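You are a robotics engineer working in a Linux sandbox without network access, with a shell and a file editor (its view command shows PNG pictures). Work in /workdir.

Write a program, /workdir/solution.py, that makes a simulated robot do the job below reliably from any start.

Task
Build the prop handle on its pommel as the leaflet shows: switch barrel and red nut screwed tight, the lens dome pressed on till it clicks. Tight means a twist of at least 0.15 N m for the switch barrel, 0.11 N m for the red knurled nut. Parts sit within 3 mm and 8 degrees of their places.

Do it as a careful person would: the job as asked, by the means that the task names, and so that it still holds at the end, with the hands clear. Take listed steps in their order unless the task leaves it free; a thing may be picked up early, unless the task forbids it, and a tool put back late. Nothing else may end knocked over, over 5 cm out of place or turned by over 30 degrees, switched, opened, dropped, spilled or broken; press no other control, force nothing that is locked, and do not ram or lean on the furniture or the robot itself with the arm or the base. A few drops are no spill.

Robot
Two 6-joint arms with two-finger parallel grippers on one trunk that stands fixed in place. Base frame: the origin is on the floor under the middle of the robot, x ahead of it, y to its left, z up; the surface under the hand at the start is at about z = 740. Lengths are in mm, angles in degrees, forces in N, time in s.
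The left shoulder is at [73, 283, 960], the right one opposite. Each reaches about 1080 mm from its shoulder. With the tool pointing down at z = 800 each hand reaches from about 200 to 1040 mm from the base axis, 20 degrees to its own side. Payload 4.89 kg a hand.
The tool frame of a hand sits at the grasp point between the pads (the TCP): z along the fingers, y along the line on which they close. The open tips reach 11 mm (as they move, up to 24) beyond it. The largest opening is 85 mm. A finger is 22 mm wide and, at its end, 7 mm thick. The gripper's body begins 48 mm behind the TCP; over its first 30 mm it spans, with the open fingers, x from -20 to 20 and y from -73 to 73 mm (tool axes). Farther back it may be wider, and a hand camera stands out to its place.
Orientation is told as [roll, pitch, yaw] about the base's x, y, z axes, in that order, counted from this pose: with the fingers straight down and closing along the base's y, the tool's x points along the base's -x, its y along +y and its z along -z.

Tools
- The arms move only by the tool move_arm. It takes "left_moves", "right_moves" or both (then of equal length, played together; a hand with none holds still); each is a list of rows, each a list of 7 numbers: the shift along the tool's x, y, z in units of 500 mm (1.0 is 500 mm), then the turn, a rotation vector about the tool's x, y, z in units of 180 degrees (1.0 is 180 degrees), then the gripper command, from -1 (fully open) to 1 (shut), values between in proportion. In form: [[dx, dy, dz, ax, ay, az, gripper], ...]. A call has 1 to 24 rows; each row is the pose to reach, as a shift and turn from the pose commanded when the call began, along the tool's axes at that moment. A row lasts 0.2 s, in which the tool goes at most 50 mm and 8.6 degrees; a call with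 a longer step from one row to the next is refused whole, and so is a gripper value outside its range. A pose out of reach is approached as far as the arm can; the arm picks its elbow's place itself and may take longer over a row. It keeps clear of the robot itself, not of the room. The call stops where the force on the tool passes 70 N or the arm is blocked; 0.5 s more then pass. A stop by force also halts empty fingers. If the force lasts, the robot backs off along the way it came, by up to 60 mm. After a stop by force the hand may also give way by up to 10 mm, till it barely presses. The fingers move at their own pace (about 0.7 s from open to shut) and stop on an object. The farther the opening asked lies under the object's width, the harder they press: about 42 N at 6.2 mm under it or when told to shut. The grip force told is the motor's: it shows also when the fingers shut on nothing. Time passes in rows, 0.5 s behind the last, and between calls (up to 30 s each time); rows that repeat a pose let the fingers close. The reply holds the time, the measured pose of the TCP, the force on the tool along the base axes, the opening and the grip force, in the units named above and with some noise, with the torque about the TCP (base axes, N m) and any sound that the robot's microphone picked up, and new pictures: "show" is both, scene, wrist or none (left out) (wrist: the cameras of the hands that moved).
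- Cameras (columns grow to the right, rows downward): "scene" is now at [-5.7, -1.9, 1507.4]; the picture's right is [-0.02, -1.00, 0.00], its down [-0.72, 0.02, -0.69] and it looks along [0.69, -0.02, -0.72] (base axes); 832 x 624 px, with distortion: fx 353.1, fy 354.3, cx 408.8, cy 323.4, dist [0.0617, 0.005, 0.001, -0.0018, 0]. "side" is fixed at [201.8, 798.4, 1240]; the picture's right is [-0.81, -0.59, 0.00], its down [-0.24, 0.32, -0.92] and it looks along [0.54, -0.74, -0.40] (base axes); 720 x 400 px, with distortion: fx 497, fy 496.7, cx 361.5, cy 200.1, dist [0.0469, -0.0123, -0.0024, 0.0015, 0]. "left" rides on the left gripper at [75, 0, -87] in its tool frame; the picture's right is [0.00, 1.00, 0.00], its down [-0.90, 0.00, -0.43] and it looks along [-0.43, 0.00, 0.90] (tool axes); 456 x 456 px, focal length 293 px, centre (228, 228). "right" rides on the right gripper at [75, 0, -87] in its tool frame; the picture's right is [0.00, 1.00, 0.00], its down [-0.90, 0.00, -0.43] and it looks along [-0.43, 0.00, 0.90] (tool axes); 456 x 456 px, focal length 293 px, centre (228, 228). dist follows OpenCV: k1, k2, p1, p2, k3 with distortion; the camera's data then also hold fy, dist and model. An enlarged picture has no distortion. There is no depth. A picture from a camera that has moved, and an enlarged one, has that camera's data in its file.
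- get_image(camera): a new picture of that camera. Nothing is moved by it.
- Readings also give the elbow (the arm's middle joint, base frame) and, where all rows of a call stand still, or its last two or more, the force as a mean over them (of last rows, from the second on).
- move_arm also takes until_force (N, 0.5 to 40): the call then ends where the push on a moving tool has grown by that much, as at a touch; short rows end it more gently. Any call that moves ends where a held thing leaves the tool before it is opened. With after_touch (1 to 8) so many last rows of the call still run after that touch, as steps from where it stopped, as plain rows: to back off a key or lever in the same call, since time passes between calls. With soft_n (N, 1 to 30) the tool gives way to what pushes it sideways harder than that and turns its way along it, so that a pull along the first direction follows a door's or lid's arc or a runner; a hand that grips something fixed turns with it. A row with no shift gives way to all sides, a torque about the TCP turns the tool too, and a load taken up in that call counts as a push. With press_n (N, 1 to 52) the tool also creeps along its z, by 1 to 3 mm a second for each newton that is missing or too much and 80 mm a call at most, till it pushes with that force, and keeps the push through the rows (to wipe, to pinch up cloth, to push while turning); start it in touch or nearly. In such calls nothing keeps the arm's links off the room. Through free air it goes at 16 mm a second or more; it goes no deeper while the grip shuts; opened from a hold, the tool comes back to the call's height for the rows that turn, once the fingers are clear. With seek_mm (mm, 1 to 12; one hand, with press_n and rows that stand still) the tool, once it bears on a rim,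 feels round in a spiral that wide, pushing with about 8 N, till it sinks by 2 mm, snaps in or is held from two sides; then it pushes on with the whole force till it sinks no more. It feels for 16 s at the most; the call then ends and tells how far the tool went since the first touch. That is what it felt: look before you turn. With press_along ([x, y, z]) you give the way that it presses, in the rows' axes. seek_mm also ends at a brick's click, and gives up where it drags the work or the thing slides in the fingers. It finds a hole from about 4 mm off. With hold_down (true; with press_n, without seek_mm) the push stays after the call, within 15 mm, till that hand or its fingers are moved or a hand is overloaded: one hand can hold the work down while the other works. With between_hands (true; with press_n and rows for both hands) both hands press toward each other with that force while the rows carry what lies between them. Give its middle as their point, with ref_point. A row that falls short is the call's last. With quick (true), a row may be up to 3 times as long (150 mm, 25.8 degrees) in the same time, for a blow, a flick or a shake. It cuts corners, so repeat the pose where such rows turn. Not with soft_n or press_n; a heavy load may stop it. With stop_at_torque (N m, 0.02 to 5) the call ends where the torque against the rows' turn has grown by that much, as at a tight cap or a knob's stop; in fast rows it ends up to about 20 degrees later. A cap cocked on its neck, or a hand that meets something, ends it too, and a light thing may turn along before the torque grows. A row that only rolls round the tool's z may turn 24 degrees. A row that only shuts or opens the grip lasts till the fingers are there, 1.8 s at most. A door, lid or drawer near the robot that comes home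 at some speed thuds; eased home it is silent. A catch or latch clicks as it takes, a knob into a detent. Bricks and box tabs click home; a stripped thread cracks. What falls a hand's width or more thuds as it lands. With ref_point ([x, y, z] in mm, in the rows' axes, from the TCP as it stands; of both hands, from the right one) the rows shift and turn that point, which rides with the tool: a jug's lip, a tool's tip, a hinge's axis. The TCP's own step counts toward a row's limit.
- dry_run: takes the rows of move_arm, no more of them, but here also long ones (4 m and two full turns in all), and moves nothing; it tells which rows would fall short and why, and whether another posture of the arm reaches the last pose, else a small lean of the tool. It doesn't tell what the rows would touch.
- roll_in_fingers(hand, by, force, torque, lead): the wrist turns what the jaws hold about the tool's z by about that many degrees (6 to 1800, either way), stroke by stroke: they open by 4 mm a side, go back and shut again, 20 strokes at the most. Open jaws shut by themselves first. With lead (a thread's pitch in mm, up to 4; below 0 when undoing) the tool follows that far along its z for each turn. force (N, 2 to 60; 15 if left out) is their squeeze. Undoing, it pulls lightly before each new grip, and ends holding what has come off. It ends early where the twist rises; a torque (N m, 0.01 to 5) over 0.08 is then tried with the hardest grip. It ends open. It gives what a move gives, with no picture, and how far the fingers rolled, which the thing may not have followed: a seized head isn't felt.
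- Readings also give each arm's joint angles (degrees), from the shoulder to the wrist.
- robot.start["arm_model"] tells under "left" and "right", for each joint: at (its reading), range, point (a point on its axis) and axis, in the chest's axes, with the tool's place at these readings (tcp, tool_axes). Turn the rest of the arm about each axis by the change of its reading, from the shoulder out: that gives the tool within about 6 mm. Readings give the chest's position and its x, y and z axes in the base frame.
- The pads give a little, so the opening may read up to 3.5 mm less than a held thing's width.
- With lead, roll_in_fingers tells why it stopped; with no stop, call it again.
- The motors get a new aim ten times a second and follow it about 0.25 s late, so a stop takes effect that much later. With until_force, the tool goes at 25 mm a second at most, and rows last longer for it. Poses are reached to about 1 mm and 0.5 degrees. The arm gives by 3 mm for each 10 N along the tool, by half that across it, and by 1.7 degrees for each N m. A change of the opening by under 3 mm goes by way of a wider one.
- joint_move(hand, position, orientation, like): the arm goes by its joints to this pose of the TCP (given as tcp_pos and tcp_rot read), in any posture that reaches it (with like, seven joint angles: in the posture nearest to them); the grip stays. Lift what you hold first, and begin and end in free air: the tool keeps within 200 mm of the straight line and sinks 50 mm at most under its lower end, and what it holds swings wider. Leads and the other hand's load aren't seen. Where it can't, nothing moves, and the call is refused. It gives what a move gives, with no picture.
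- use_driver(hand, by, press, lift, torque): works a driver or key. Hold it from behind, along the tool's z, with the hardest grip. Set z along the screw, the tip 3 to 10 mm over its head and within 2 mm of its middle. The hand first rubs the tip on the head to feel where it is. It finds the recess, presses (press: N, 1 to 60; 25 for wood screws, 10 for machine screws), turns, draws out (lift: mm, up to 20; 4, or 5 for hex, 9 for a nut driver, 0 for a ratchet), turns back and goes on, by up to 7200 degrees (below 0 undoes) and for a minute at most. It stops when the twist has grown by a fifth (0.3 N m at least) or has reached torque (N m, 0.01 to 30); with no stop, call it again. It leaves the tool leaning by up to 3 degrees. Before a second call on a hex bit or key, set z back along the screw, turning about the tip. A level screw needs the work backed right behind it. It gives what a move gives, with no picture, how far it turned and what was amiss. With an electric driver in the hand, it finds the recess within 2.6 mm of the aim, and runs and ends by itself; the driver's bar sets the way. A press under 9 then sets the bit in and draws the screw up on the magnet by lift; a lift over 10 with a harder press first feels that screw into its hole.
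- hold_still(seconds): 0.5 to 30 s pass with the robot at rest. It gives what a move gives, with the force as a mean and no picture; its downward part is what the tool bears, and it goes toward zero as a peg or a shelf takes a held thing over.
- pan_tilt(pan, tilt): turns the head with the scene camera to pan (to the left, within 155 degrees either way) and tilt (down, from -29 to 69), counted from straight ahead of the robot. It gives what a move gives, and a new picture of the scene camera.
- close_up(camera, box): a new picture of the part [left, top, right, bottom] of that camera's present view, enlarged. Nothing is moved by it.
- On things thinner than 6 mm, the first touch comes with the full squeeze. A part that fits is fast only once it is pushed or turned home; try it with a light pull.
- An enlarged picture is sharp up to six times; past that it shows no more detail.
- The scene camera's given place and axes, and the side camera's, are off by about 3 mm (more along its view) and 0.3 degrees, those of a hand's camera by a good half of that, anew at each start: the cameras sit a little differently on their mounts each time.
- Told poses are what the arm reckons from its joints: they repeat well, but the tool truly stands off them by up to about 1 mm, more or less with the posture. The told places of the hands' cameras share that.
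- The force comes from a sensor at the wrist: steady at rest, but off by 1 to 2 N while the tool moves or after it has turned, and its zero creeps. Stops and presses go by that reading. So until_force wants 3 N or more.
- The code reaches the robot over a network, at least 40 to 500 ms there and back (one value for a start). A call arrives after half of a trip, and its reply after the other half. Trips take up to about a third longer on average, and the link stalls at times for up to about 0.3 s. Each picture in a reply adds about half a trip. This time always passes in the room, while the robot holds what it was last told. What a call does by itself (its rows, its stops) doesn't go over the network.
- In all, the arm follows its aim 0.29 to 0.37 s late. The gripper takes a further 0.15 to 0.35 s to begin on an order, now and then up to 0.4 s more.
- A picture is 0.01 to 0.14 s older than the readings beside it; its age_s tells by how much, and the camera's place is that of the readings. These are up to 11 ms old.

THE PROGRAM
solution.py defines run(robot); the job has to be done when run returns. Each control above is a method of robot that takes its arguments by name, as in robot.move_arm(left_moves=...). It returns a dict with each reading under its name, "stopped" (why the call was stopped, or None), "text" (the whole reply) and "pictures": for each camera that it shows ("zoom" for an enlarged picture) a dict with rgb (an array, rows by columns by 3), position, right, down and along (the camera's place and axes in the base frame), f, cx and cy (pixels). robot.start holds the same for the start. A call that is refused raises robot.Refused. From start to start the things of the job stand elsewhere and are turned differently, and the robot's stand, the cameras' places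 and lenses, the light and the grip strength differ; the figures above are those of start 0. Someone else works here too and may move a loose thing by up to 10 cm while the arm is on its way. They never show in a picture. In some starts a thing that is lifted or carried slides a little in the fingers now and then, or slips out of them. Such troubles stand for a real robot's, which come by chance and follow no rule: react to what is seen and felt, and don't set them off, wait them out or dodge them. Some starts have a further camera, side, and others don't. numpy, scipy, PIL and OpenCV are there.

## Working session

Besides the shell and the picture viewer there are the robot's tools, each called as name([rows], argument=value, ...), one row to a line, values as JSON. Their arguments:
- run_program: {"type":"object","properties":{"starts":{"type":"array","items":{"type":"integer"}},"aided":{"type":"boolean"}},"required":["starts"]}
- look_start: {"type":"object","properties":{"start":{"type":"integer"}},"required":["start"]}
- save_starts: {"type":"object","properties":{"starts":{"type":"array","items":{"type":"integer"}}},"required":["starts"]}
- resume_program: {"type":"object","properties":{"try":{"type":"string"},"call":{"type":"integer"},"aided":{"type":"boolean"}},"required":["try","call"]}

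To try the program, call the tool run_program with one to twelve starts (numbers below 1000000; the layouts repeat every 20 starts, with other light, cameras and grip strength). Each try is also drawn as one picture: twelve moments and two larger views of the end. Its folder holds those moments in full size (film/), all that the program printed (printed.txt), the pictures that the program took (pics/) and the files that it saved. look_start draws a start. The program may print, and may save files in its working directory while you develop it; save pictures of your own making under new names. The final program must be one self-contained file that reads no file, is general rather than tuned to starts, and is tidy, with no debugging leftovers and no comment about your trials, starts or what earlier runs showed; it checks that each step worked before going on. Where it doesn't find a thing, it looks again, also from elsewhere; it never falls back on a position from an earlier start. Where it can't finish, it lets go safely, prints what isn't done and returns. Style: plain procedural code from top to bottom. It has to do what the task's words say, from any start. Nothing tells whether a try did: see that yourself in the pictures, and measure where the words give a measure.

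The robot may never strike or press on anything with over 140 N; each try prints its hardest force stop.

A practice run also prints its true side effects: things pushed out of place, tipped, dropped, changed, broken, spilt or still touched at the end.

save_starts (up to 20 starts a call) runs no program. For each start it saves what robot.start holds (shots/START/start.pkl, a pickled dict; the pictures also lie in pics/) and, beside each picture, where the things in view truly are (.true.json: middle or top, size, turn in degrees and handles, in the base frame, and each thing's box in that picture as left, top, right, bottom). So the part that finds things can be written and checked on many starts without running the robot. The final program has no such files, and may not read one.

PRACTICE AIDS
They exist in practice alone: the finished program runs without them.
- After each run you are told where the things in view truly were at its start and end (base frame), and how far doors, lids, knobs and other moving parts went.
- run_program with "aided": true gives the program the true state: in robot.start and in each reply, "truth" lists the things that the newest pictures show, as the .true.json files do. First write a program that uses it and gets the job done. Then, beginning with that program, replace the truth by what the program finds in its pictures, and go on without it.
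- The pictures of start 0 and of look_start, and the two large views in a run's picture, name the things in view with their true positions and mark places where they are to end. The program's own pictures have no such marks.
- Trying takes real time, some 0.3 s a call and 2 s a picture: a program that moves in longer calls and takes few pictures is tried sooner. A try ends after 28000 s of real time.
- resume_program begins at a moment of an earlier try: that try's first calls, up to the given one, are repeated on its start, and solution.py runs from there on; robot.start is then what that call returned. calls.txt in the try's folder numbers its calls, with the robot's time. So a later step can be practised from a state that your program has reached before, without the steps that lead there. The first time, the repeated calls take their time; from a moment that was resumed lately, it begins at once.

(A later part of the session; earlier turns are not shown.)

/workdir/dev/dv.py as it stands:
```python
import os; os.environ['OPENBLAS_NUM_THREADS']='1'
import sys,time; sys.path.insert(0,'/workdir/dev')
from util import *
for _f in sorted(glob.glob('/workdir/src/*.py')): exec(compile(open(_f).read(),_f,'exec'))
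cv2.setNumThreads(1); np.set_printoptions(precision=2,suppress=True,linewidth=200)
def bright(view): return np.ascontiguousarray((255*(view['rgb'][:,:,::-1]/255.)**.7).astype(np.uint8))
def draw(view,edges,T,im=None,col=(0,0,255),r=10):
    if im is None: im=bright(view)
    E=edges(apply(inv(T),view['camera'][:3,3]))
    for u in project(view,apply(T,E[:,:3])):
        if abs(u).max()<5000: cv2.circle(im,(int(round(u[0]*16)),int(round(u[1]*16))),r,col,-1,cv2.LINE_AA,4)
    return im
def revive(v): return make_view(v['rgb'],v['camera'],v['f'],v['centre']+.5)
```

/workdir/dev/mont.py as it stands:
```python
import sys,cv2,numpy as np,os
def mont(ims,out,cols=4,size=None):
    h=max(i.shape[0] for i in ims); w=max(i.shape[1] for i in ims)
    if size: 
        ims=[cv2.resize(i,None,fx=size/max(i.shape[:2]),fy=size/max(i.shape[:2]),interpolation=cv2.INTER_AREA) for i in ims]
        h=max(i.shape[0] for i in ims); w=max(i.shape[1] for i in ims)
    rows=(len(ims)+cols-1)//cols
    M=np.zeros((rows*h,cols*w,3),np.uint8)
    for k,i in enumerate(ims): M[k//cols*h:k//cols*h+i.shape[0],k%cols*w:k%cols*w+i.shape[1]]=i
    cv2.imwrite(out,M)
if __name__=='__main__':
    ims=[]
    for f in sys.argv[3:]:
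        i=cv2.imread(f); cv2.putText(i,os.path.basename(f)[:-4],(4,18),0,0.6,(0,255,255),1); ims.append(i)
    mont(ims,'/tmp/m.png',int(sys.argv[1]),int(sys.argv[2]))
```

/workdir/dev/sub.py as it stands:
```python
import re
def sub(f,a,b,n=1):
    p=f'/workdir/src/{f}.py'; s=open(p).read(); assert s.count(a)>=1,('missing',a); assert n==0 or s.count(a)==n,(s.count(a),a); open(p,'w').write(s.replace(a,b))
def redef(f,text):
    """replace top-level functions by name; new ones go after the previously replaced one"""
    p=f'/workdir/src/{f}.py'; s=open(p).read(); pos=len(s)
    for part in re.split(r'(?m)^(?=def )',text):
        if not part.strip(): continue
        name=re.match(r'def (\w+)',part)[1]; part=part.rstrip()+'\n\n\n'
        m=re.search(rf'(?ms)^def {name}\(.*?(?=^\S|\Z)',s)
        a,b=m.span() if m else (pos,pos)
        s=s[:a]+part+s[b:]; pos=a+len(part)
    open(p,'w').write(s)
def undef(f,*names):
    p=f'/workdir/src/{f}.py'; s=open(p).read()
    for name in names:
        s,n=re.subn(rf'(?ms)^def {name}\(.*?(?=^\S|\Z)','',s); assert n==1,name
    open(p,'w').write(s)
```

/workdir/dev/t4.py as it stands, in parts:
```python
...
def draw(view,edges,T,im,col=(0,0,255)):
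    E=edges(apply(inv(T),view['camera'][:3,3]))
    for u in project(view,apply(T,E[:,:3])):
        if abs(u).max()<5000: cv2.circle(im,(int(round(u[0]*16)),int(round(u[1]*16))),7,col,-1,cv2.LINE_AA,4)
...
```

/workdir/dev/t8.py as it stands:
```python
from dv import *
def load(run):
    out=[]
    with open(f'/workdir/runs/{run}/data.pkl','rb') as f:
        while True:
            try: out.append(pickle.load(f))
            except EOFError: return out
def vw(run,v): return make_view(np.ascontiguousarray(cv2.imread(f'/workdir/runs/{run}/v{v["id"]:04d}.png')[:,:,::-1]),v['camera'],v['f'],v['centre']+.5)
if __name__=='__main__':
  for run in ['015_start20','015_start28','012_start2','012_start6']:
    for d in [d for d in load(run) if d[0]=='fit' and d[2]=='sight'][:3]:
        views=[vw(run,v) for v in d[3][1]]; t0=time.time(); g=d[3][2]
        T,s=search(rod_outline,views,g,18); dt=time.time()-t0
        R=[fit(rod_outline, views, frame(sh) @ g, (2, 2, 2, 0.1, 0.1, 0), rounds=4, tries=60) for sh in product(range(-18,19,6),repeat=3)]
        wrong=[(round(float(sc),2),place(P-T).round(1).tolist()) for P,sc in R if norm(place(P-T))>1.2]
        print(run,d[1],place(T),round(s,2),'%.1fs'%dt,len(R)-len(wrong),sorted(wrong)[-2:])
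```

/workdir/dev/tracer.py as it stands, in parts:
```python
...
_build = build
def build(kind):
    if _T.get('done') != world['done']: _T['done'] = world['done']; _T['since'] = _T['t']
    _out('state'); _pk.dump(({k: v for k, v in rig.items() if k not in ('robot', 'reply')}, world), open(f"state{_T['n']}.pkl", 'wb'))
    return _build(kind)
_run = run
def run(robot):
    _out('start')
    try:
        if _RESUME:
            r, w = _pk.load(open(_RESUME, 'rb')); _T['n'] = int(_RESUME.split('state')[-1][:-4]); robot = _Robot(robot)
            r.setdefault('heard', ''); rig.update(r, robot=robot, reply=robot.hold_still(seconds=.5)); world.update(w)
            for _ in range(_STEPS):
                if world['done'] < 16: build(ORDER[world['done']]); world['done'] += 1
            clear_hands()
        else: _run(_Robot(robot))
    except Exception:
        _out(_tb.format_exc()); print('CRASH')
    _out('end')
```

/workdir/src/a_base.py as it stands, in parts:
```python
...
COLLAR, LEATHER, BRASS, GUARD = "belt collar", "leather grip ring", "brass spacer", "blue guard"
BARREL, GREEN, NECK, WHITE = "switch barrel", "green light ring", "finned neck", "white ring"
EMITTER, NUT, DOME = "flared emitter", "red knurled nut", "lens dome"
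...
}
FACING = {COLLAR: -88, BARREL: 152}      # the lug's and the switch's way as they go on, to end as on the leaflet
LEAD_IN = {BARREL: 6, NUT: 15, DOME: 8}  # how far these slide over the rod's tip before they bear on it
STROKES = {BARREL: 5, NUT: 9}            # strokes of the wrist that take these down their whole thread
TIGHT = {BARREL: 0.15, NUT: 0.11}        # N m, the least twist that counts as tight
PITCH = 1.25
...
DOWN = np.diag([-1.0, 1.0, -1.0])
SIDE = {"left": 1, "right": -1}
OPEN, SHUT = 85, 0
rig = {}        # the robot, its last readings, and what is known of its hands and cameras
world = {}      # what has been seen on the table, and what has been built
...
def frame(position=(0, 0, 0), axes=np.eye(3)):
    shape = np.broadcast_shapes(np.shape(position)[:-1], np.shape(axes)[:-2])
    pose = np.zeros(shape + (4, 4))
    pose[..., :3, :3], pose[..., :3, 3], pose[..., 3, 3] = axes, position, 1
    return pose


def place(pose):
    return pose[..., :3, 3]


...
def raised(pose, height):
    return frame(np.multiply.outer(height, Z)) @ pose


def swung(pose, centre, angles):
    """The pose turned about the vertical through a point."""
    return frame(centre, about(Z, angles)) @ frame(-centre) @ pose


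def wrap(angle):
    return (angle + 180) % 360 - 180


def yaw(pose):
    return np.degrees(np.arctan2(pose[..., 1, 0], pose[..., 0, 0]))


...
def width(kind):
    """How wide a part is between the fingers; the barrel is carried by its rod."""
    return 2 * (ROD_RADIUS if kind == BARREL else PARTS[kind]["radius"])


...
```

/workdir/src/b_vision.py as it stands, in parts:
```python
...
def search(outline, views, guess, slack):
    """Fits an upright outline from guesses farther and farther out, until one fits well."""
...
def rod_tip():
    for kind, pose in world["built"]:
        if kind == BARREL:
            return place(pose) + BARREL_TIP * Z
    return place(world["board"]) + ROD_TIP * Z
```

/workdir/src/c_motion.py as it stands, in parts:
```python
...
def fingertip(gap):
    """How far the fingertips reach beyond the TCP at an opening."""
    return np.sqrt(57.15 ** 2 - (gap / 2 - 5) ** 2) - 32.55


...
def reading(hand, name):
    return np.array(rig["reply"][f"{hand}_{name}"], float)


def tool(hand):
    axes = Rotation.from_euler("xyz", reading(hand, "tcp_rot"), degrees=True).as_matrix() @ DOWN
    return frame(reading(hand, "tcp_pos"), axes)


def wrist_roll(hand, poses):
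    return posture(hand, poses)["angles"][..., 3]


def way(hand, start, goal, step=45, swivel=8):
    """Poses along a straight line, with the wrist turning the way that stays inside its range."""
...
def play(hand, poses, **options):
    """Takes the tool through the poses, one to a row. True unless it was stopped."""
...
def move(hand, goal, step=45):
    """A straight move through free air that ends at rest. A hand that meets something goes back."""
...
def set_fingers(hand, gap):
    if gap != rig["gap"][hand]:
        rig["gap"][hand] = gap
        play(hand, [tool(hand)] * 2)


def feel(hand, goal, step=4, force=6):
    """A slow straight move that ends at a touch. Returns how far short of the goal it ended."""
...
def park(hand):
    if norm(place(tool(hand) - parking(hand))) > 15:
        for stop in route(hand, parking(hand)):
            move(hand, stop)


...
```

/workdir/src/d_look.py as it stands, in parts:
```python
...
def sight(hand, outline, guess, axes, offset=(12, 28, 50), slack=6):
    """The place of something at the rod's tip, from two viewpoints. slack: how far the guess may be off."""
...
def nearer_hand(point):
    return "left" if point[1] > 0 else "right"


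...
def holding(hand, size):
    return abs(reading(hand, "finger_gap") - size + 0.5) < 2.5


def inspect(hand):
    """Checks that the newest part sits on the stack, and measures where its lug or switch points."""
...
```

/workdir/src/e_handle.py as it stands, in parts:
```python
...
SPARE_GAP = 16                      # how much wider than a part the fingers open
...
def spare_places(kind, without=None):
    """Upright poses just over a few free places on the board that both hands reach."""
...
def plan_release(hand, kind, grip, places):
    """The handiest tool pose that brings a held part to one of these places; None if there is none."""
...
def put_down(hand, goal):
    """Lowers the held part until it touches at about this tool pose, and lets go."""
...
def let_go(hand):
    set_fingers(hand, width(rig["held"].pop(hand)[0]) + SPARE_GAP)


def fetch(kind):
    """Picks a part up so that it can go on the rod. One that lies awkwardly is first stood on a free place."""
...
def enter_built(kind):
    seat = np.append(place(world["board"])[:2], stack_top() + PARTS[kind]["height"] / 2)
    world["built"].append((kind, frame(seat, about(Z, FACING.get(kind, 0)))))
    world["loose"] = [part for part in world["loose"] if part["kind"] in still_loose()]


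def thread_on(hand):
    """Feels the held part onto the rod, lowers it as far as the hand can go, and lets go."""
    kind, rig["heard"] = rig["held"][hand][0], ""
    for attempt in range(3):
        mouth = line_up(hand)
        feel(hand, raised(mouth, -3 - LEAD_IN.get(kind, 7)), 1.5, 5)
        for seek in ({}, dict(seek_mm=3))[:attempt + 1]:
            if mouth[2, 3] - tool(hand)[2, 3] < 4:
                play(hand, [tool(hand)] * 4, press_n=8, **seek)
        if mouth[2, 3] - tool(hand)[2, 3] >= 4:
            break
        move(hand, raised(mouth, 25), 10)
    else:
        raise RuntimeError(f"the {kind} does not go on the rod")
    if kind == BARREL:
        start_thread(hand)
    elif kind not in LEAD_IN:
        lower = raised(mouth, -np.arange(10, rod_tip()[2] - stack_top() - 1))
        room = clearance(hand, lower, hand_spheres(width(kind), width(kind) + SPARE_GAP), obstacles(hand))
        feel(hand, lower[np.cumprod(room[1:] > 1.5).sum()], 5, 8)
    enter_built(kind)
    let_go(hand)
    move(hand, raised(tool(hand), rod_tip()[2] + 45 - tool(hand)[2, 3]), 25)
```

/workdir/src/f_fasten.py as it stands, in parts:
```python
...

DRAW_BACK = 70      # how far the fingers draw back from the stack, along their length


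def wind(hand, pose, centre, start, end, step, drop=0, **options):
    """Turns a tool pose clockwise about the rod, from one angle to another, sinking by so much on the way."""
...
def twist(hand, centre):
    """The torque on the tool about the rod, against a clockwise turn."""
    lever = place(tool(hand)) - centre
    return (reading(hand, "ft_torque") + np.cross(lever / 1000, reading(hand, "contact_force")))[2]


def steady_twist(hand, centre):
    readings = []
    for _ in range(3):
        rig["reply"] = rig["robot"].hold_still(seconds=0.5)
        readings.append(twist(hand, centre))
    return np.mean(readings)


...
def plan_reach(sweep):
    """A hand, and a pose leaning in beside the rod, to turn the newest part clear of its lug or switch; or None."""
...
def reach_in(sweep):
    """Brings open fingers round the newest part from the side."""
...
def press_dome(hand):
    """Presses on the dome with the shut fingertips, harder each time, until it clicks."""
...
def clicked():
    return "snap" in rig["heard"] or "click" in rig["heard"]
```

```bash
cd /workdir/dev && cp -r ../src /tmp/src_019 && python - <<'E'
from sub import *
sub('a_base','''FACING = {COLLAR: -88, BARREL: 152}      # the lug's and the switch's way as they go on, to end as on the leaflet
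''','''FACING = {COLLAR: -88, BARREL: 160}      # the lug's and the switch's way as they go on, to end as on the leaflet
FRONT = 180                              # the switch's way once the barrel is tight
''')
redef('f_fasten','''
def start_thread(hand, centre):
    """Gives the held barrel its first turn under a light push, so that it stays on the rod."""
    play(hand, [tool(hand)] * 4, press_n=6)
    pose = tool(hand)
    wind(hand, pose, centre, 0, 165 - wrist_roll(hand, pose), 8, press_n=6)

def tighten(hand, pose, centre, sweep, limit):
    """Turns the part between the open fingers in small steps, up to a limit of twist. Returns the twist reached.

    The sensor's zero creeps, so it is taken with open fingers both before and after.
    """
    opening, angle, reached = rig["gap"][hand], FREE_TURN, 0
    wind(hand, pose, centre, 0, angle, 4)
    zero = steady_twist(hand, centre)
    while angle < sweep and reached < 0.8 * limit:
        set_fingers(hand, SHUT)
        last = peak = zero
        while angle < sweep and peak - zero < limit:
            wind(hand, pose, centre, angle, angle + 3, 4)
            angle, peak, last = angle + 3, max(peak, (last + twist(hand, centre)) / 2), twist(hand, centre)
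        set_fingers(hand, opening)
        before, zero = zero, steady_twist(hand, centre)
        reached = max(reached, peak - max(before, zero))
    return reached

def reach_down(hand, kind):
    """Brings open fingers round the nut or the barrel's rod. Returns their pose, and how high the part stands."""
    if kind == BARREL:
        seat, over = rod_tip(), -10
        seen = sight(hand, rod_outline, frame(seat + 2 * Z), DOWN)
    else:
        seat, over = place(world["built"][-1][1]), fingertip(width(NUT)) - 2.5
        seen = sight(hand, partial(part_outline, NUT), frame(seat + 4 * Z), DOWN, (20, 28, 55))
    pose = frame(seen + over * Z, DOWN)
    pose = swung(pose, seen, wrist_roll(hand, pose))
    set_fingers(hand, width(kind) + 10)
    move(hand, raised(pose, 45))
    if feel(hand, pose) > 2.5:
        raise RuntimeError(f"the fingers do not get round the {kind}")
    return pose, max(seen[2] - seat[2], 0)

def stroke(hand, kind, pose, angle, drop):
    """Takes a new hold from above, one that slips once the part is seated, and turns it. Returns the lower pose."""
    set_fingers(hand, width(kind) + 10)
    wind(hand, pose, place(pose), wrist_roll(hand, tool(hand)), -angle / 2, 23)
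    set_fingers(hand, SHUT if kind == BARREL else width(kind) - 3)
    if not holding(hand, width(kind)):
        raise RuntimeError(f"the fingers have lost the {kind}")
    wind(hand, pose, place(pose), -angle / 2, angle / 2, 18, drop)
    return raised(pose, -drop)

def run_down(hand, kind):
    """Spins the barrel or the nut down its thread. The open fingers stay round it; returns their pose."""
    pose, excess = reach_down(hand, kind)
    strokes = min(int(excess / PITCH * 360 / 320 + 1.6), STROKES[kind])
    for _ in range(strokes):
        pose = stroke(hand, kind, pose, 320, excess / strokes)
        held = twist(hand, place(pose))
        set_fingers(hand, width(kind) + 10)
        if held - twist(hand, place(pose)) > TIGHT[kind]:
            break
    wind(hand, pose, place(pose), wrist_roll(hand, tool(hand)), 0, 23)
    return pose

def draw_back(hand):
    move(hand, tool(hand) @ frame(-DRAW_BACK * Z), 25)

def turn_by(seated, angle):
    """Turns the newest part clockwise, from the side."""
    hand, goal = reach_in(angle)
    opening = rig["gap"][hand]
    set_fingers(hand, SHUT)
    wind(hand, goal, place(seated), 0, angle, 3)
    set_fingers(hand, opening)
    draw_back(hand)

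def tighten_barrel(seated, sweep, limit):
    hand, goal = reach_in(sweep)
    reached = tighten(hand, goal, place(seated), sweep, limit)
    draw_back(hand)
    return reached

def screw_tight(hand, kind):
    limit = 2.25 * TIGHT[kind]
    for _ in range(3):
        pose = run_down(hand, kind)
        reached = tighten(hand, pose, place(pose), 60, limit) if kind == NUT else 0
        draw_back(hand)
        seated = inspect(hand)
        if kind == BARREL:
            reached = tighten_barrel(seated, 45, limit)
        if reached > TIGHT[kind] + 0.05:
            print(f"The {kind} took a twist of {reached:.2f} N m.")
            return
    raise RuntimeError(f"the {kind} does not get tight")

def restart_thread(hand, facing):
    """Undoes the barrel until it is free on the rod, and starts it again with its switch facing this way."""
    for _ in range(2):
        turn_by(inspect(hand), -45)
    angle = -(4 * 360 + wrap(facing - yaw(inspect(hand)))) / STROKES[BARREL]
    pose, _ = reach_down(hand, BARREL)
    for _ in range(STROKES[BARREL]):
        pose = stroke(hand, BARREL, pose, angle, PITCH * angle / 360)
    move(hand, raised(tool(hand), 3), 1)
    start_thread(hand, place(pose))
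    set_fingers(hand, width(BARREL) + SPARE_GAP)
    draw_back(hand)

def aim_switch(hand):
    """Brings the tight barrel's switch to the front, by a little more twist or by starting its thread anew."""
    facing = FACING[BARREL]
    for attempt in range(7):
        seated = inspect(hand)
        short = wrap(yaw(seated) - FRONT)
        if -5.5 < short < 4:
            return
        if 0 < short < 20 and attempt % 3 < 2:
            tighten_barrel(seated, FREE_TURN + short + 2, 4 * TIGHT[BARREL])
        elif attempt < 5:
            facing -= short - 3
            restart_thread(hand, facing)
            screw_tight(hand, BARREL)
    print("The barrel's switch may not face the front.")

def aim_lug(hand):
    """Checks the collar's lug, and turns the collar where it points astray."""
    for _ in range(5):
        seated = inspect(hand)
        error = np.clip(wrap(yaw(seated) - FACING[COLLAR]), -60, 60)
        if abs(error) < 3.5 or abs(error) < 5.5 and not plan_reach(error):
            return
        turn_by(seated, error)
    raise RuntimeError("the collar's lug points astray")
''')
sub('f_fasten','''along their length
''','''along their length
FREE_TURN = 6       # how far the open fingers turn before they tighten, to settle the wrist's sensor
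''')
sub('e_handle','start_thread(hand)','start_thread(hand, place(tool(hand) @ rig["held"][hand][1]))')
redef('g_run','''
def build(kind):
    """Puts the next part on, unless it is on already, and makes sure that it sits as it should."""
    hand = nearer = nearer_hand(rod_tip())
    if len(world["built"]) == world["done"]:
        hand = fetch(kind)
        thread_on(hand)
    if kind == DOME and not clicked():
        press_dome(hand)
    if kind in TIGHT:
        screw_tight(nearer, kind)
    if kind == BARREL:
        aim_switch(nearer)
    elif kind == COLLAR:
        aim_lug(hand)
    elif kind != NUT:
        inspect(hand)

def clear_hands():
    """Puts down what a hand still holds, opens the fingers and takes both hands out of the way."""
    rig["reply"] = rig["robot"].hold_still(seconds=1)
    for hand, (kind, grip, origin) in list(rig["held"].items()):
        if reading(hand, "finger_gap") > 3:
            goal = plan_release(hand, kind, grip, spare_places(kind))
            put_down(hand, origin if goal is None else goal)
            continue
        if norm((place(tool(hand) @ grip) - rod_tip())[:2]) < 8 and kind not in LEAD_IN:
            enter_built(kind)
        let_go(hand)
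    for hand in SIDE:
        if reading(hand, "gripper_force") > 5:
            set_fingers(hand, min(reading(hand, "finger_gap") + SPARE_GAP, OPEN))
        park(hand)
''')
E
cd ..; grep -B3 -A8 'left the tool' runs/01[569]*/trace.txt | grep -v '!! move' | cut -c1-170 | head -90
```

```text
runs/016_start24/trace.txt-  47   94.3    grip 33.2 27.7 F [ 0.5 -0.2  0.8]
runs/016_start24/trace.txt-  48   96.1   thread_on left
runs/016_start24/trace.txt-  48   96.1    line_up left
runs/016_start24/trace.txt:  49   98.9      >> heard: thud stopped in row 9 (left hand): the held thing left the tool; the commanded pose is now the measured one
runs/016_start24/trace.txt-  49   98.9      <698.0 -70.1 944.8 t5.9v y171> goal <698.8 -76.1 947.1 t6.3v y170> [ 28.9  43.7   0.   59.7 108.4  93.2  19.5]
runs/016_start24/trace.txt-  49   98.9  clear_hands
runs/016_start24/trace.txt-  51  104.9  survey
runs/016_start24/trace.txt-  55  106.2   fit (#55) (<684.2 -92.3 740.5 t0.4 y0> 0.83) d [-4.91 10.22  0.97]
runs/016_start24/trace.txt-  55  106.2   parts bra[662, -241]t0:0.85 bra[519, -201]t0:0.83 fin[719, -276]t0:0.81 lea[640, 73]t0:0.78 bra[494, -96]t20:0.76 lea[727, 254]t0
runs/016_start24/trace.txt-  55  106.2  state
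runs/016_start24/trace.txt-  55  106.2  build leather grip ring
runs/016_start24/trace.txt-  55  106.2   pick (leather grip ring <639.7 73.1 759.5 t0.0 y-95> 0.78)
--
runs/016_start24/trace.txt- 481  984.7    grip 28.8 27.6 F [-1.3 -0.8  0.3]
runs/016_start24/trace.txt- 482  986.5   thread_on right
runs/016_start24/trace.txt- 482  986.5    line_up right
runs/016_start24/trace.txt: 483  989.4      >> heard: thud stopped in row 7 (right hand): the held thing left the tool; the commanded pose is now the measured one
runs/016_start24/trace.txt- 483  989.4      <558.5 -171.1 1049.0 t11.8v y-115> goal <559.1 -172.5 1048.5 t12.1v y-115> [  8.2   3.4   0.  102.9 113.   80.3 -56.1]
runs/016_start24/trace.txt- 483  989.4  clear_hands
runs/016_start24/trace.txt- 485  994.4  survey
runs/016_start24/trace.txt- 489  995.7   fit (#489) (<684.4 -92.3 740.4 t0.4 y0> 0.86) d [-4.71 10.18  0.91]
runs/016_start24/trace.txt- 489  995.7   parts fla[708, -379]t0:0.75 whi[580, -173]t0:0.75 red[755, -521]t0:0.70 len[595, -150]t0:0.35
runs/016_start24/trace.txt- 489  995.7  state
runs/016_start24/trace.txt- 489  995.7  build white ring
runs/016_start24/trace.txt- 489  995.7   pick (white ring <579.7 -173.4 754.5 t0.0 y-118> 0.75)
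--
runs/016_start27/trace.txt-  67  104.9    grip 34.7 32.7 F [0.1 0.  0.4]
runs/016_start27/trace.txt-  68  106.5   thread_on left
runs/016_start27/trace.txt-  68  106.5    line_up left
runs/016_start27/trace.txt:  69  107.3      >> stopped in row 1 (left hand): the held thing left the tool; the commanded pose is now the measured one
runs/016_start27/trace.txt-  69  107.3      <534.4 17.3 810.1 t0.0v y167> goal <609.0 74.6 1049.6 t6.0v y170> [ 27.9  31.6   0.  101.8 133.5  90.   15. ]
runs/016_start27/trace.txt-  69  107.3  clear_hands
runs/016_start27/trace.txt-  71  112.8  survey
runs/016_start27/trace.txt-  75  113.8   fit (#75) (<736.1 48.7 738.8 t0.3 y0> 0.78) d [-2.85  1.41 -1.58]
runs/016_start27/trace.txt-  75  113.8   parts bra[538, 10]t0:0.83 bra[587, 406]t0:0.83 len[853, -73]t56:0.81 bra[567, 131]t0:0.81 red[681, -121]t0:0.80 fin[820, -276]t0:
runs/016_start27/trace.txt-  75  113.8  state
runs/016_start27/trace.txt-  75  113.8  build brass spacer
runs/016_start27/trace.txt-  75  113.8   pick (brass spacer <537.7 10.1 744.4 t0.0 y-62> 0.83)
--
runs/019_start42/trace.txt- 203  330.1     look_in_hand left
runs/019_start42/trace.txt- 204  330.1      fit (#204) (<689.3 -90.7 925.9 t5.8 y-100> 0.71) d [ 0.32 -0.06 -0.3 ]
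runs/019_start42/trace.txt- 204  330.1      fit (#204) (<689.3 -90.7 925.9 t5.8 y-100> 0.71) d [ 0.33 -0.06 -0.31]
runs/019_start42/trace.txt: 205  332.5      >> heard: thud stopped in row 4 (left hand): the held thing left the tool; the commanded pose is now the measured one
runs/019_start42/trace.txt- 205  332.5      <687.7 -52.4 930.0 t0.1v y170> goal <688.8 -52.5 930.4 t0.5v y170> [ 27.2  43.7   0.   60.4 104.2  90.1  17.5]
runs/019_start42/trace.txt- 205  332.5  clear_hands
runs/019_start42/trace.txt- 205  332.5   put_down left <591.4 -92.4 773.6 t0.0v y167>
runs/019_start42/trace.txt- 208  339.3    feel 0 <591.7 -92.7 777.7 t0.3v y167> err [ 0.3  -0.26  0.09] F [ 0.3  0.4 -0.7]
runs/019_start42/trace.txt- 210  342.1    feel 8.71 <591.7 -92.9 775.3 t0.3v y167> err [ 0.3  -0.46  8.69] F [-0.2 -0.3  0.9]
runs/019_start42/trace.txt- 213  349.8  survey
runs/019_start42/trace.txt- 217  350.9   fit (#217) (<686.1 -49.4 747.4 t0.6 y0> 0.84) d [-2.32  2.89  7.29]
runs/019_start42/trace.txt- 217  350.9   parts len[723, -421]t47:0.81 red[657, -194]t0:0.81 gre[482, -300]t0:0.80 fla[655, -365]t0:0.78 fin[580, -432]t0:0.76 blu[700, -16
```

```bash
cd /workdir/dev && for s in 40 41 43 45 49; do sed -n '/build lens dome/,$p' ../runs/019_start$s/trace.txt | grep -A2 look_in_hand | grep fit; done; for s in 40 41 42 43 45 49; do sed -n '/build red/,$p' ../runs/019_start$s/trace.txt | grep tighten | rev | cut -c1-200 | rev; done; cat > t15.py <<'E'
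from t8 import *
for s in (40,41,43):
    run=f'019_start{s}'; D=load(run)
    ds=[d for d in D if d[0]=='fit' and d[2] in('<genexpr>','look_in_hand')][-2:]
    view=vw(run,ds[0][3][1][0]); cv2.imwrite(f'/tmp/a{s}.png',bright(view))
    for k,d in enumerate(ds): cv2.imwrite(f'/tmp/a{s}_{k}.png',draw(view,partial(part_outline,DOME),d[5][0]))
E
python t15.py; python mont.py 3 520 /tmp/a{40,41,43}{,_0,_1}.png
```

```text
 485 1004.0      fit (#485) (<796.1 -24.1 1028.6 t6.0 y-90> 0.74) d [ 1.16  0.04 -1.47]
 485 1004.0      fit (#485) (<796.2 -24.1 1028.6 t6.0 y-90> 0.73) d [ 1.21  0.04 -1.53]
 493  799.2      fit (#493) (<664.2 -61.6 1027.8 t7.3 y-110> 0.69) d [ 0.02 -0.01  0.68]
 493  799.2      fit (#493) (<664.2 -61.6 1027.8 t7.4 y-110> 0.69) d [ 0.02 -0.01  0.68]
 577 1000.1      fit (#577) (<683.7 -77.7 1028.0 t5.6 y-130> 0.68) d [ 0.95 -0.5  -1.01]
 577 1000.1      fit (#577) (<683.8 -77.7 1027.9 t5.4 y-130> 0.68) d [ 1.03 -0.53 -1.11]
 489  912.3      fit (#489) (<649.8 -73.3 1028.0 t5.9 y-80> 0.71) d [ 0.6  0.  -0.8]
 489  912.3      fit (#489) (<649.8 -73.3 1028.0 t5.9 y-80> 0.71) d [ 0.63  0.   -0.84]
 511  877.6      fit (#511) (<649.4 -122.8 1029.1 t5.7 y-80> 0.68) d [ 0.73  0.08 -0.61]
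 511  877.6      fit (#511) (<649.4 -122.8 1029.1 t5.7 y-80> 0.68) d [ 0.76  0.09 -0.65]bash: rev: command not found
bash: rev: command not found
bash: rev: command not found
bash: rev: command not found
bash: rev: command not found
bash: rev: command not found
bash: rev: command not found
bash: rev: command not found
bash: rev: command not found
bash: rev: command not found
bash: rev: command not found
bash: rev: command not found
```

View /tmp/m.png

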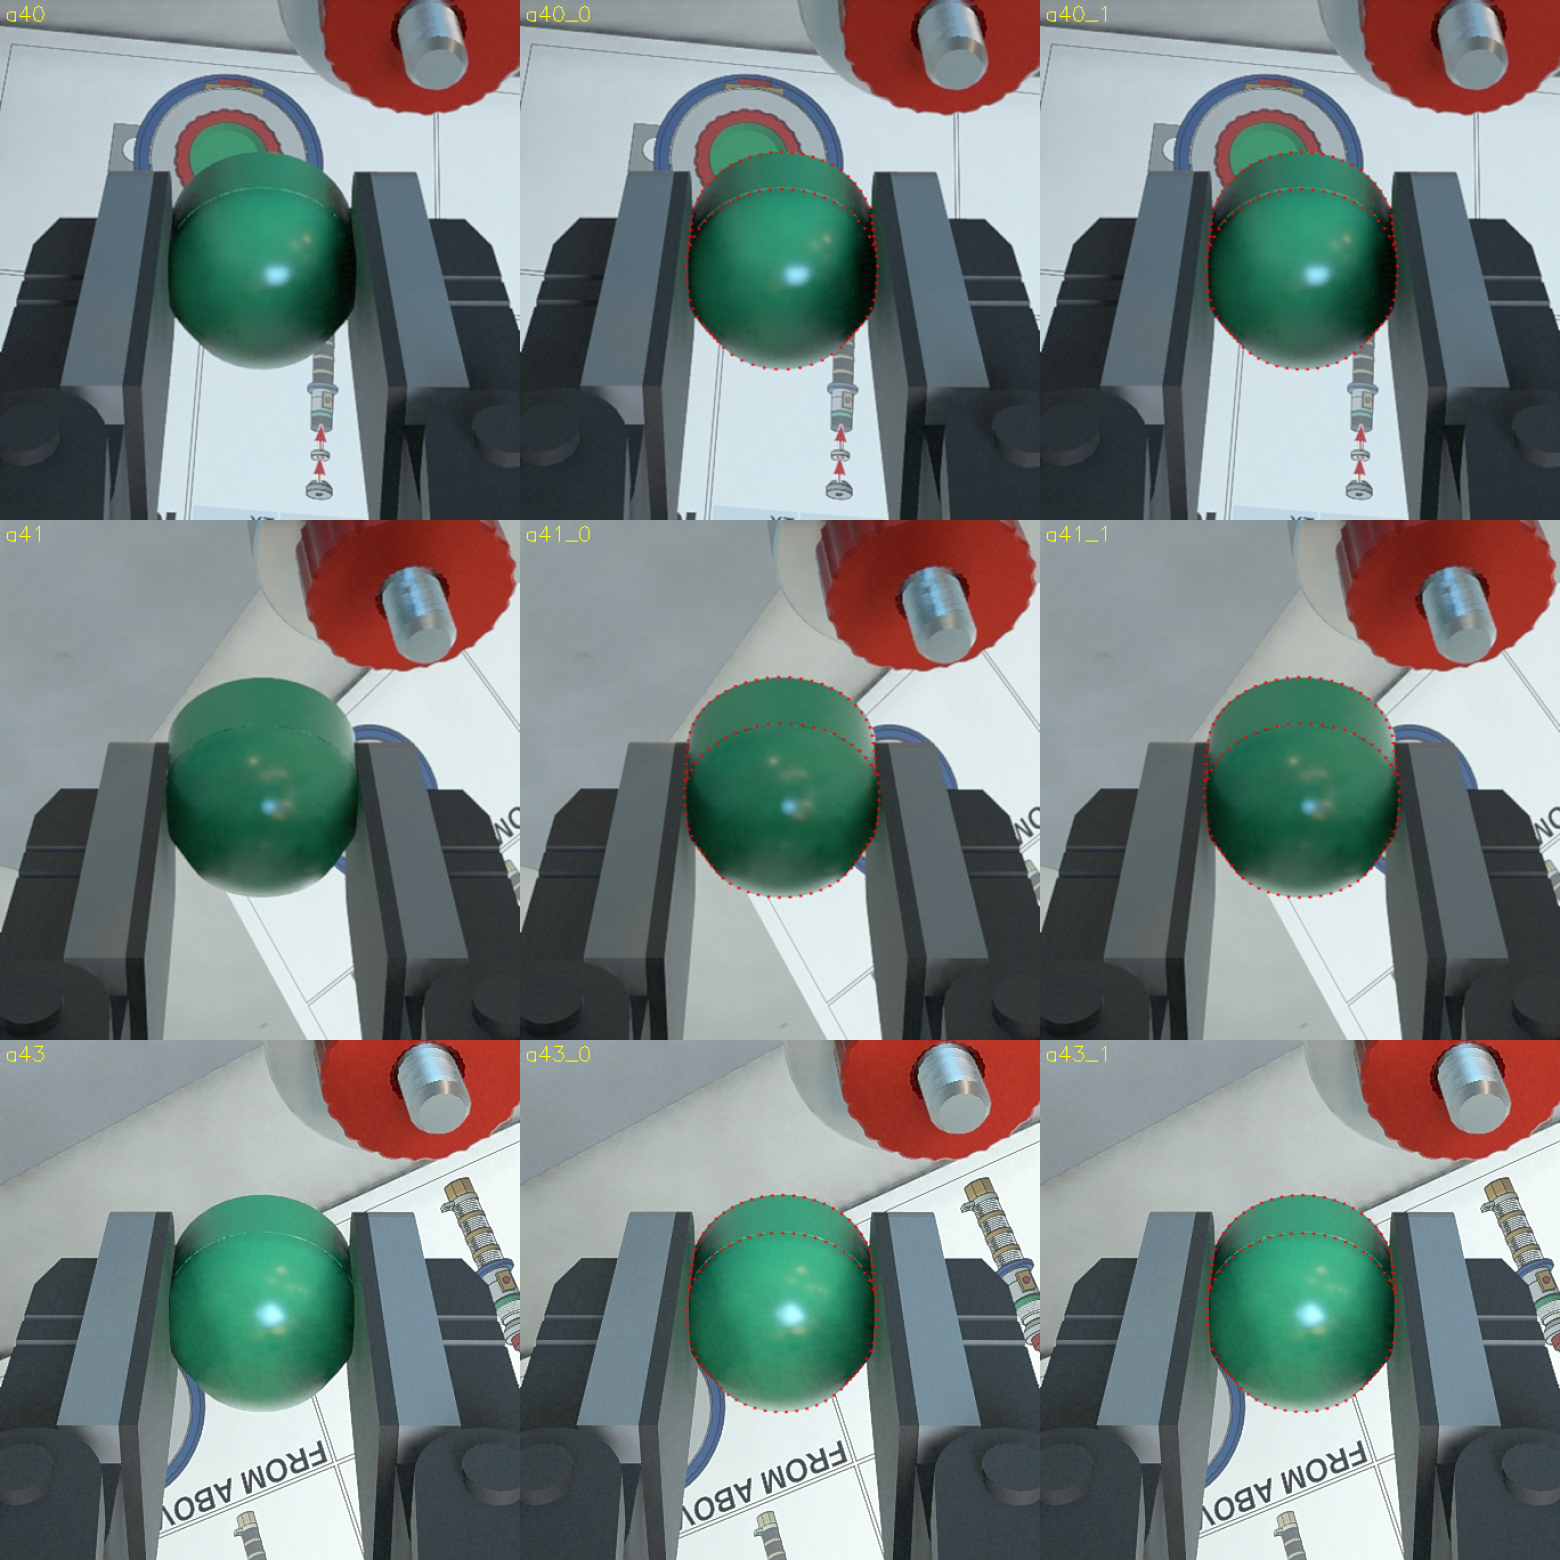

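```bash
cd /workdir/dev && cat > stats.py <<'E'
import re,glob,sys,collections,numpy as np
S=collections.defaultdict(list)
for f in sorted(sum([glob.glob(f'/workdir/runs/{p}*/trace.txt') for p in sys.argv[1:]],[])):
    L=open(f).read().split('\n'); kind=None
    sc=lambda l: float(re.search(r'> (\d\.\d+)\)',l)[1])
    for i,l in enumerate(L):
        try:
            if ' build ' in l: kind=l.split('build ')[1]
            if l.endswith(('look_in_hand left','look_in_hand right')): S['hand',kind].append(max(sc(L[i+1]),sc(L[i+2])))
            if l.endswith(('inspect left','inspect right')): S['inspect',kind].append(sc(L[i+1]))
            if 'recognise' in l and kind in l and 'recognise' not in L[i-1]: S['look',kind].append(max(sc(l),sc(L[i+1])))
            if ' search ' in l: S['search',kind or ''].append(sc(l))
        except Exception: pass
for k in sorted(S): print(k,len(S[k]),sorted(S[k])[:6],np.median(S[k]).round(2))
E
python stats.py 016 019; for s in 40 41 42 43 45 49; do sed -n '/build red/,$p' ../runs/019_start$s/trace.txt | grep tighten | tail -c 220; done
```

```text
('hand', 'belt collar') 9 [0.57, 0.59, 0.62, 0.64, 0.65, 0.68] 0.65
('hand', 'blue guard') 9 [0.71, 0.72, 0.74, 0.75, 0.77, 0.77] 0.77
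('hand', 'brass spacer') 24 [0.68, 0.69, 0.69, 0.7, 0.71, 0.72] 0.76
('hand', 'finned neck') 8 [0.64, 0.65, 0.65, 0.66, 0.68, 0.73] 0.67
('hand', 'flared emitter') 8 [0.61, 0.68, 0.71, 0.71, 0.73, 0.74] 0.72
('hand', 'green light ring') 8 [0.66, 0.7, 0.7, 0.73, 0.73, 0.75] 0.73
('hand', 'leather grip ring') 33 [0.46, 0.48, 0.49, 0.5, 0.5, 0.51] 0.59
('hand', 'lens dome') 22 [0.29, 0.29, 0.3, 0.31, 0.31, 0.31] 0.34
('hand', 'red knurled nut') 8 [0.59, 0.6, 0.6, 0.62, 0.62, 0.63] 0.62
('hand', 'switch barrel') 9 [0.48, 0.49, 0.53, 0.54, 0.54, 0.55] 0.54
('hand', 'white ring') 8 [0.66, 0.66, 0.66, 0.69, 0.7, 0.7] 0.7
('inspect', 'belt collar') 19 [0.6, 0.61, 0.62, 0.63, 0.65, 0.66] 0.7
('inspect', 'blue guard') 8 [0.68, 0.68, 0.71, 0.72, 0.73, 0.73] 0.72
('inspect', 'brass spacer') 24 [0.55, 0.56, 0.56, 0.57, 0.58, 0.58] 0.62
('inspect', 'finned neck') 8 [0.66, 0.67, 0.69, 0.69, 0.69, 0.72] 0.69
('inspect', 'flared emitter') 8 [0.63, 0.64, 0.65, 0.66, 0.67, 0.68] 0.66
('inspect', 'green light ring') 8 [0.59, 0.6, 0.61, 0.61, 0.62, 0.63] 0.62
('inspect', 'leather grip ring') 32 [0.41, 0.45, 0.45, 0.47, 0.47, 0.48] 0.52
('inspect', 'lens dome') 7 [0.68, 0.71, 0.75, 0.75, 0.77, 0.77] 0.75
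('inspect', 'red knurled nut') 8 [0.49, 0.5, 0.51, 0.52, 0.52, 0.52] 0.52
('inspect', 'switch barrel') 10 [0.51, 0.59, 0.61, 0.62, 0.65, 0.66] 0.66
('inspect', 'white ring') 8 [0.59, 0.61, 0.62, 0.62, 0.62, 0.63] 0.62
('look', 'belt collar') 27 [0.0, 0.56, 0.57, 0.58, 0.59, 0.6] 0.62
('look', 'blue guard') 9 [0.8, 0.84, 0.85, 0.86, 0.86, 0.87] 0.86
('look', 'brass spacer') 25 [0.6, 0.6, 0.64, 0.64, 0.67, 0.67] 0.69
('look', 'finned neck') 8 [0.76, 0.84, 0.85, 0.86, 0.87, 0.87] 0.86
('look', 'flared emitter') 9 [0.51, 0.56, 0.58, 0.6, 0.61, 0.62] 0.61
('look', 'green light ring') 12 [0.36, 0.4, 0.63, 0.64, 0.64, 0.64] 0.66
('look', 'leather grip ring') 33 [0.61, 0.61, 0.62, 0.63, 0.63, 0.64] 0.7
('look', 'lens dome') 20 [0.49, 0.5, 0.52, 0.54, 0.54, 0.58] 0.7
('look', 'red knurled nut') 8 [0.61, 0.65, 0.65, 0.68, 0.69, 0.7] 0.68
('look', 'switch barrel') 46 [0.21, 0.35, 0.36, 0.36, 0.37, 0.42] 0.53
('look', 'white ring') 9 [0.69, 0.69, 0.73, 0.75, 0.75, 0.76] 0.75
('search', '') 6 [0.5, 0.54, 0.57, 0.61, 0.63, 0.63] 0.59
('search', 'belt collar') 6 [0.51, 0.54, 0.59, 0.6, 0.68, 0.72] 0.6
('search', 'blue guard') 7 [0.65, 0.66, 0.71, 0.71, 0.72, 0.74] 0.71
('search', 'brass spacer') 18 [0.38, 0.38, 0.39, 0.39, 0.49, 0.49] 0.52
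('search', 'finned neck') 6 [0.45, 0.51, 0.6, 0.61, 0.62, 0.67] 0.6
('search', 'flared emitter') 6 [0.47, 0.49, 0.56, 0.57, 0.57, 0.58] 0.56
('search', 'green light ring') 6 [0.51, 0.54, 0.63, 0.64, 0.64, 0.72] 0.64
('search', 'leather grip ring') 25 [0.38, 0.4, 0.41, 0.42, 0.46, 0.48] 0.53
('search', 'lens dome') 20 [0.4, 0.45, 0.46, 0.52, 0.52, 0.52] 0.56
('search', 'red knurled nut') 12 [0.42, 0.46, 0.47, 0.48, 0.48, 0.49] 0.5
('search', 'switch barrel') 13 [0.55, 0.55, 0.57, 0.59, 0.6, 0.62] 0.62
('search', 'white ring') 6 [0.52, 0.55, 0.59, 0.59, 0.63, 0.65] 0.59
 468  975.5   tighten True [0.09, 0.09, 0.09, 0.1, 0.1, 0.08, 0.12, 0.1, 0.1, 0.09, 0.11, 0.08, 0.15, 0.09, 0.01, 0.0, 0.0, 0.22, 0.22, 0.27, 0.27, -0.01, 0.0, 0.0]
2, -0.02, -0.02, -0.01, -0.02, -0.03, -0.02, -0.04, -0.03, 0.02, -0.02, 0.03, -0.02, 0.06, -0.03, -0.01, 0.0, -0.01, 0.12, 0.12, 0.11, 0.11, 0.16, 0.16, 0.22, 0.22, 0.12, 0.12, 0.26, 0.26, 0.29, 0.29, -0.0, -0.01, -0.0]
0.1, 0.1, 0.07, 0.07, 0.13, 0.13, 0.15, 0.15, 0.18, 0.18, 0.07, 0.07, 0.19, 0.19, 0.16, 0.16, 0.17, 0.17, 0.08, 0.08, 0.09, 0.09, 0.07, 0.07, 0.11, 0.11, 0.16, 0.16, 0.21, 0.21, 0.18, 0.18, 0.17, 0.17, -0.0, -0.0, 0.01]
 -0.24, -0.26, -0.24, -0.26, -0.23, -0.25, -0.27, -0.25, -0.24, -0.25, -0.22, -0.25, -0.0, -0.0, -0.0, 0.16, 0.16, 0.14, 0.14, 0.06, 0.06, 0.17, 0.17, 0.18, 0.18, 0.14, 0.14, 0.28, 0.28, 0.23, 0.23, -0.06, -0.05, -0.06]
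 470  883.6   tighten True [0.08, 0.06, 0.07, 0.05, 0.07, 0.06, 0.07, 0.05, 0.05, 0.06, 0.06, 0.08, 0.21, 0.06, 0.01, 0.01, 0.0, 0.29, 0.29, 0.26, 0.26, -0.0, -0.01, -0.01]
5, -0.05, -0.04, -0.06, -0.05, -0.05, -0.04, -0.06, -0.04, -0.06, -0.04, -0.05, 0.04, -0.06, 0.07, -0.06, -0.01, -0.02, -0.02, 0.15, 0.15, 0.11, 0.11, 0.08, 0.08, 0.15, 0.15, 0.21, 0.21, 0.22, 0.22, -0.03, -0.02, -0.03]
```

```bash
cd /workdir/dev && grep -E ' search .* 0\.(3|4[0-2])' ../runs/019*/trace.txt | cut -c1-150; cat > t15.py <<'E'
from t8 import *
R=[]
for run in sys.argv[1:]:
    R+=[(d[5][1],run,d) for d in load(run) if d[0]=='search']
R.sort(key=lambda r:r[0]); fs=[]
for sc,run,d in R[:8:2]:
    for v in d[3][1]:
        view=vw(run,v); f=f'/tmp/s{run[-2:]}_{v["id"]}'; cv2.imwrite(f+'.png',bright(view)); cv2.imwrite(f+'b.png',draw(view,rod_outline,d[5][0])); fs+=[f+'.png',f+'b.png']
os.system('python mont.py 4 456 '+' '.join(fs))
E
python t15.py 019_start{40,41,42,43,45,49}
```

```text
../runs/019_start40/trace.txt:  33   69.7     search (#31 #33) (<788.4 -1.4 898.5 t0.1 y0> 0.59) d [ 0.48  0.3  -1.07]
../runs/019_start40/trace.txt:  53  110.3     search (#51 #53) (<788.3 -2.1 899.6 t0.0 y0> 0.48) d [ 0.39 -0.35  0.03]
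../runs/019_start40/trace.txt:  75  152.6     search (#73 #75) (<788.6 -1.9 899.3 t0.0 y0> 0.38) d [ 0.67 -0.15 -0.21]
../runs/019_start40/trace.txt: 140  281.3     search (#138 #140) (<789.4 -2.1 897.5 t0.0 y0> 0.38) d [ 1.55 -0.33 -1.97]
../runs/019_start40/trace.txt: 163  325.7     search (#161 #163) (<788.4 -2.5 899.2 t0.0 y-0> 0.39) d [ 0.47 -0.77 -0.35]
../runs/019_start40/trace.txt: 184  366.4     search (#182 #184) (<789.1 -1.9 898.2 t0.0 y-0> 0.40) d [ 1.24 -0.13 -1.33]
../runs/019_start40/trace.txt: 206  413.8     search (#204 #206) (<788.6 -1.4 898.5 t0.1 y-0> 0.72) d [ 0.69  0.35 -0.98]
../runs/019_start40/trace.txt: 335  686.4     search (#333 #335) (<788.3 -2.2 999.4 t0.1 y-0> 0.45) d [ 0.37 -0.47 -0.89]
../runs/019_start40/trace.txt: 379  772.7     search (#377 #379) (<788.3 -1.6 999.3 t0.0 y-0> 0.49) d [ 0.38  0.1  -0.97]
../runs/019_start42/trace.txt:  53   90.7     search (#51 #53) (<688.5 -51.9 898.4 t0.0 y0> 0.68) d [ 0.12  0.35 -0.95]
../runs/019_start42/trace.txt: 160  261.2     search (#158 #160) (<688.7 -52.1 898.4 t0.0 y-0> 0.39) d [ 0.29  0.14 -0.89]
../runs/019_start42/trace.txt: 381  642.8     search (#379 #381) (<688.1 -52.0 999.5 t0.0 y0> 0.55) d [-0.27  0.3  -0.58]
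../runs/019_start42/trace.txt: 779 1376.6     search (#777 #779) (<688.8 -52.3 999.9 t0.0 y-0> 0.56) d [ 0.41 -0.   -0.19]
../runs/019_start43/trace.txt: 121  207.9     search (#119 #121) (<688.9 -52.3 898.4 t0.0 y0> 0.69) d [ 0.35 -0.25 -1.37]
../runs/019_start43/trace.txt: 229  382.0     search (#227 #229) (<688.6 -51.6 899.6 t0.1 y0> 0.74) d [ 0.02  0.37 -0.2 ]
../runs/019_start43/trace.txt: 485  827.9     search (#483 #485) (<688.6 -51.7 1000.0 t0.1 y-0> 0.64) d [-0.01  0.32 -0.62]
../runs/019_start43/trace.txt: 496  843.4    search (#494 #496) (<688.9 -51.7 990.7 t0.0 y-0> 0.42) d [0.39 0.33 2.09]
../runs/019_start43/trace.txt: 576 1000.1     search (#574 #576) (<688.6 -52.0 1000.4 t0.0 y0> 0.40) d [ 0.01  0.05 -0.17]
../runs/019_start45/trace.txt:  62  115.2     search (#60 #62) (<638.5 -52.7 898.8 t0.0 y0> 0.41) d [-0.49 -0.17  0.39]
../runs/019_start45/trace.txt: 125  230.7     search (#123 #125) (<637.9 -52.6 899.5 t0.0 y0> 0.38) d [-1.04 -0.06  1.13]
../runs/019_start45/trace.txt: 211  381.1     search (#209 #211) (<639.2 -52.2 897.9 t0.1 y0> 0.65) d [ 0.28  0.32 -0.42]
../runs/019_start45/trace.txt: 316  583.1     search (#314 #316) (<638.9 -52.2 999.5 t0.1 y0> 0.64) d [-0.07  0.38  0.33]
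../runs/019_start49/trace.txt:  64  114.3     search (#62 #64) (<638.8 -102.2 898.9 t0.0 y-0> 0.42) d [ 0.59 -0.02  0.22]
../runs/019_start49/trace.txt: 171  287.3     search (#169 #171) (<638.5 -102.5 899.1 t0.0 y-0> 0.52) d [ 0.33 -0.4   0.38]
../runs/019_start49/trace.txt: 214  356.9     search (#212 #214) (<638.1 -101.8 898.8 t0.0 y0> 0.71) d [-0.11  0.34  0.1 ]
```

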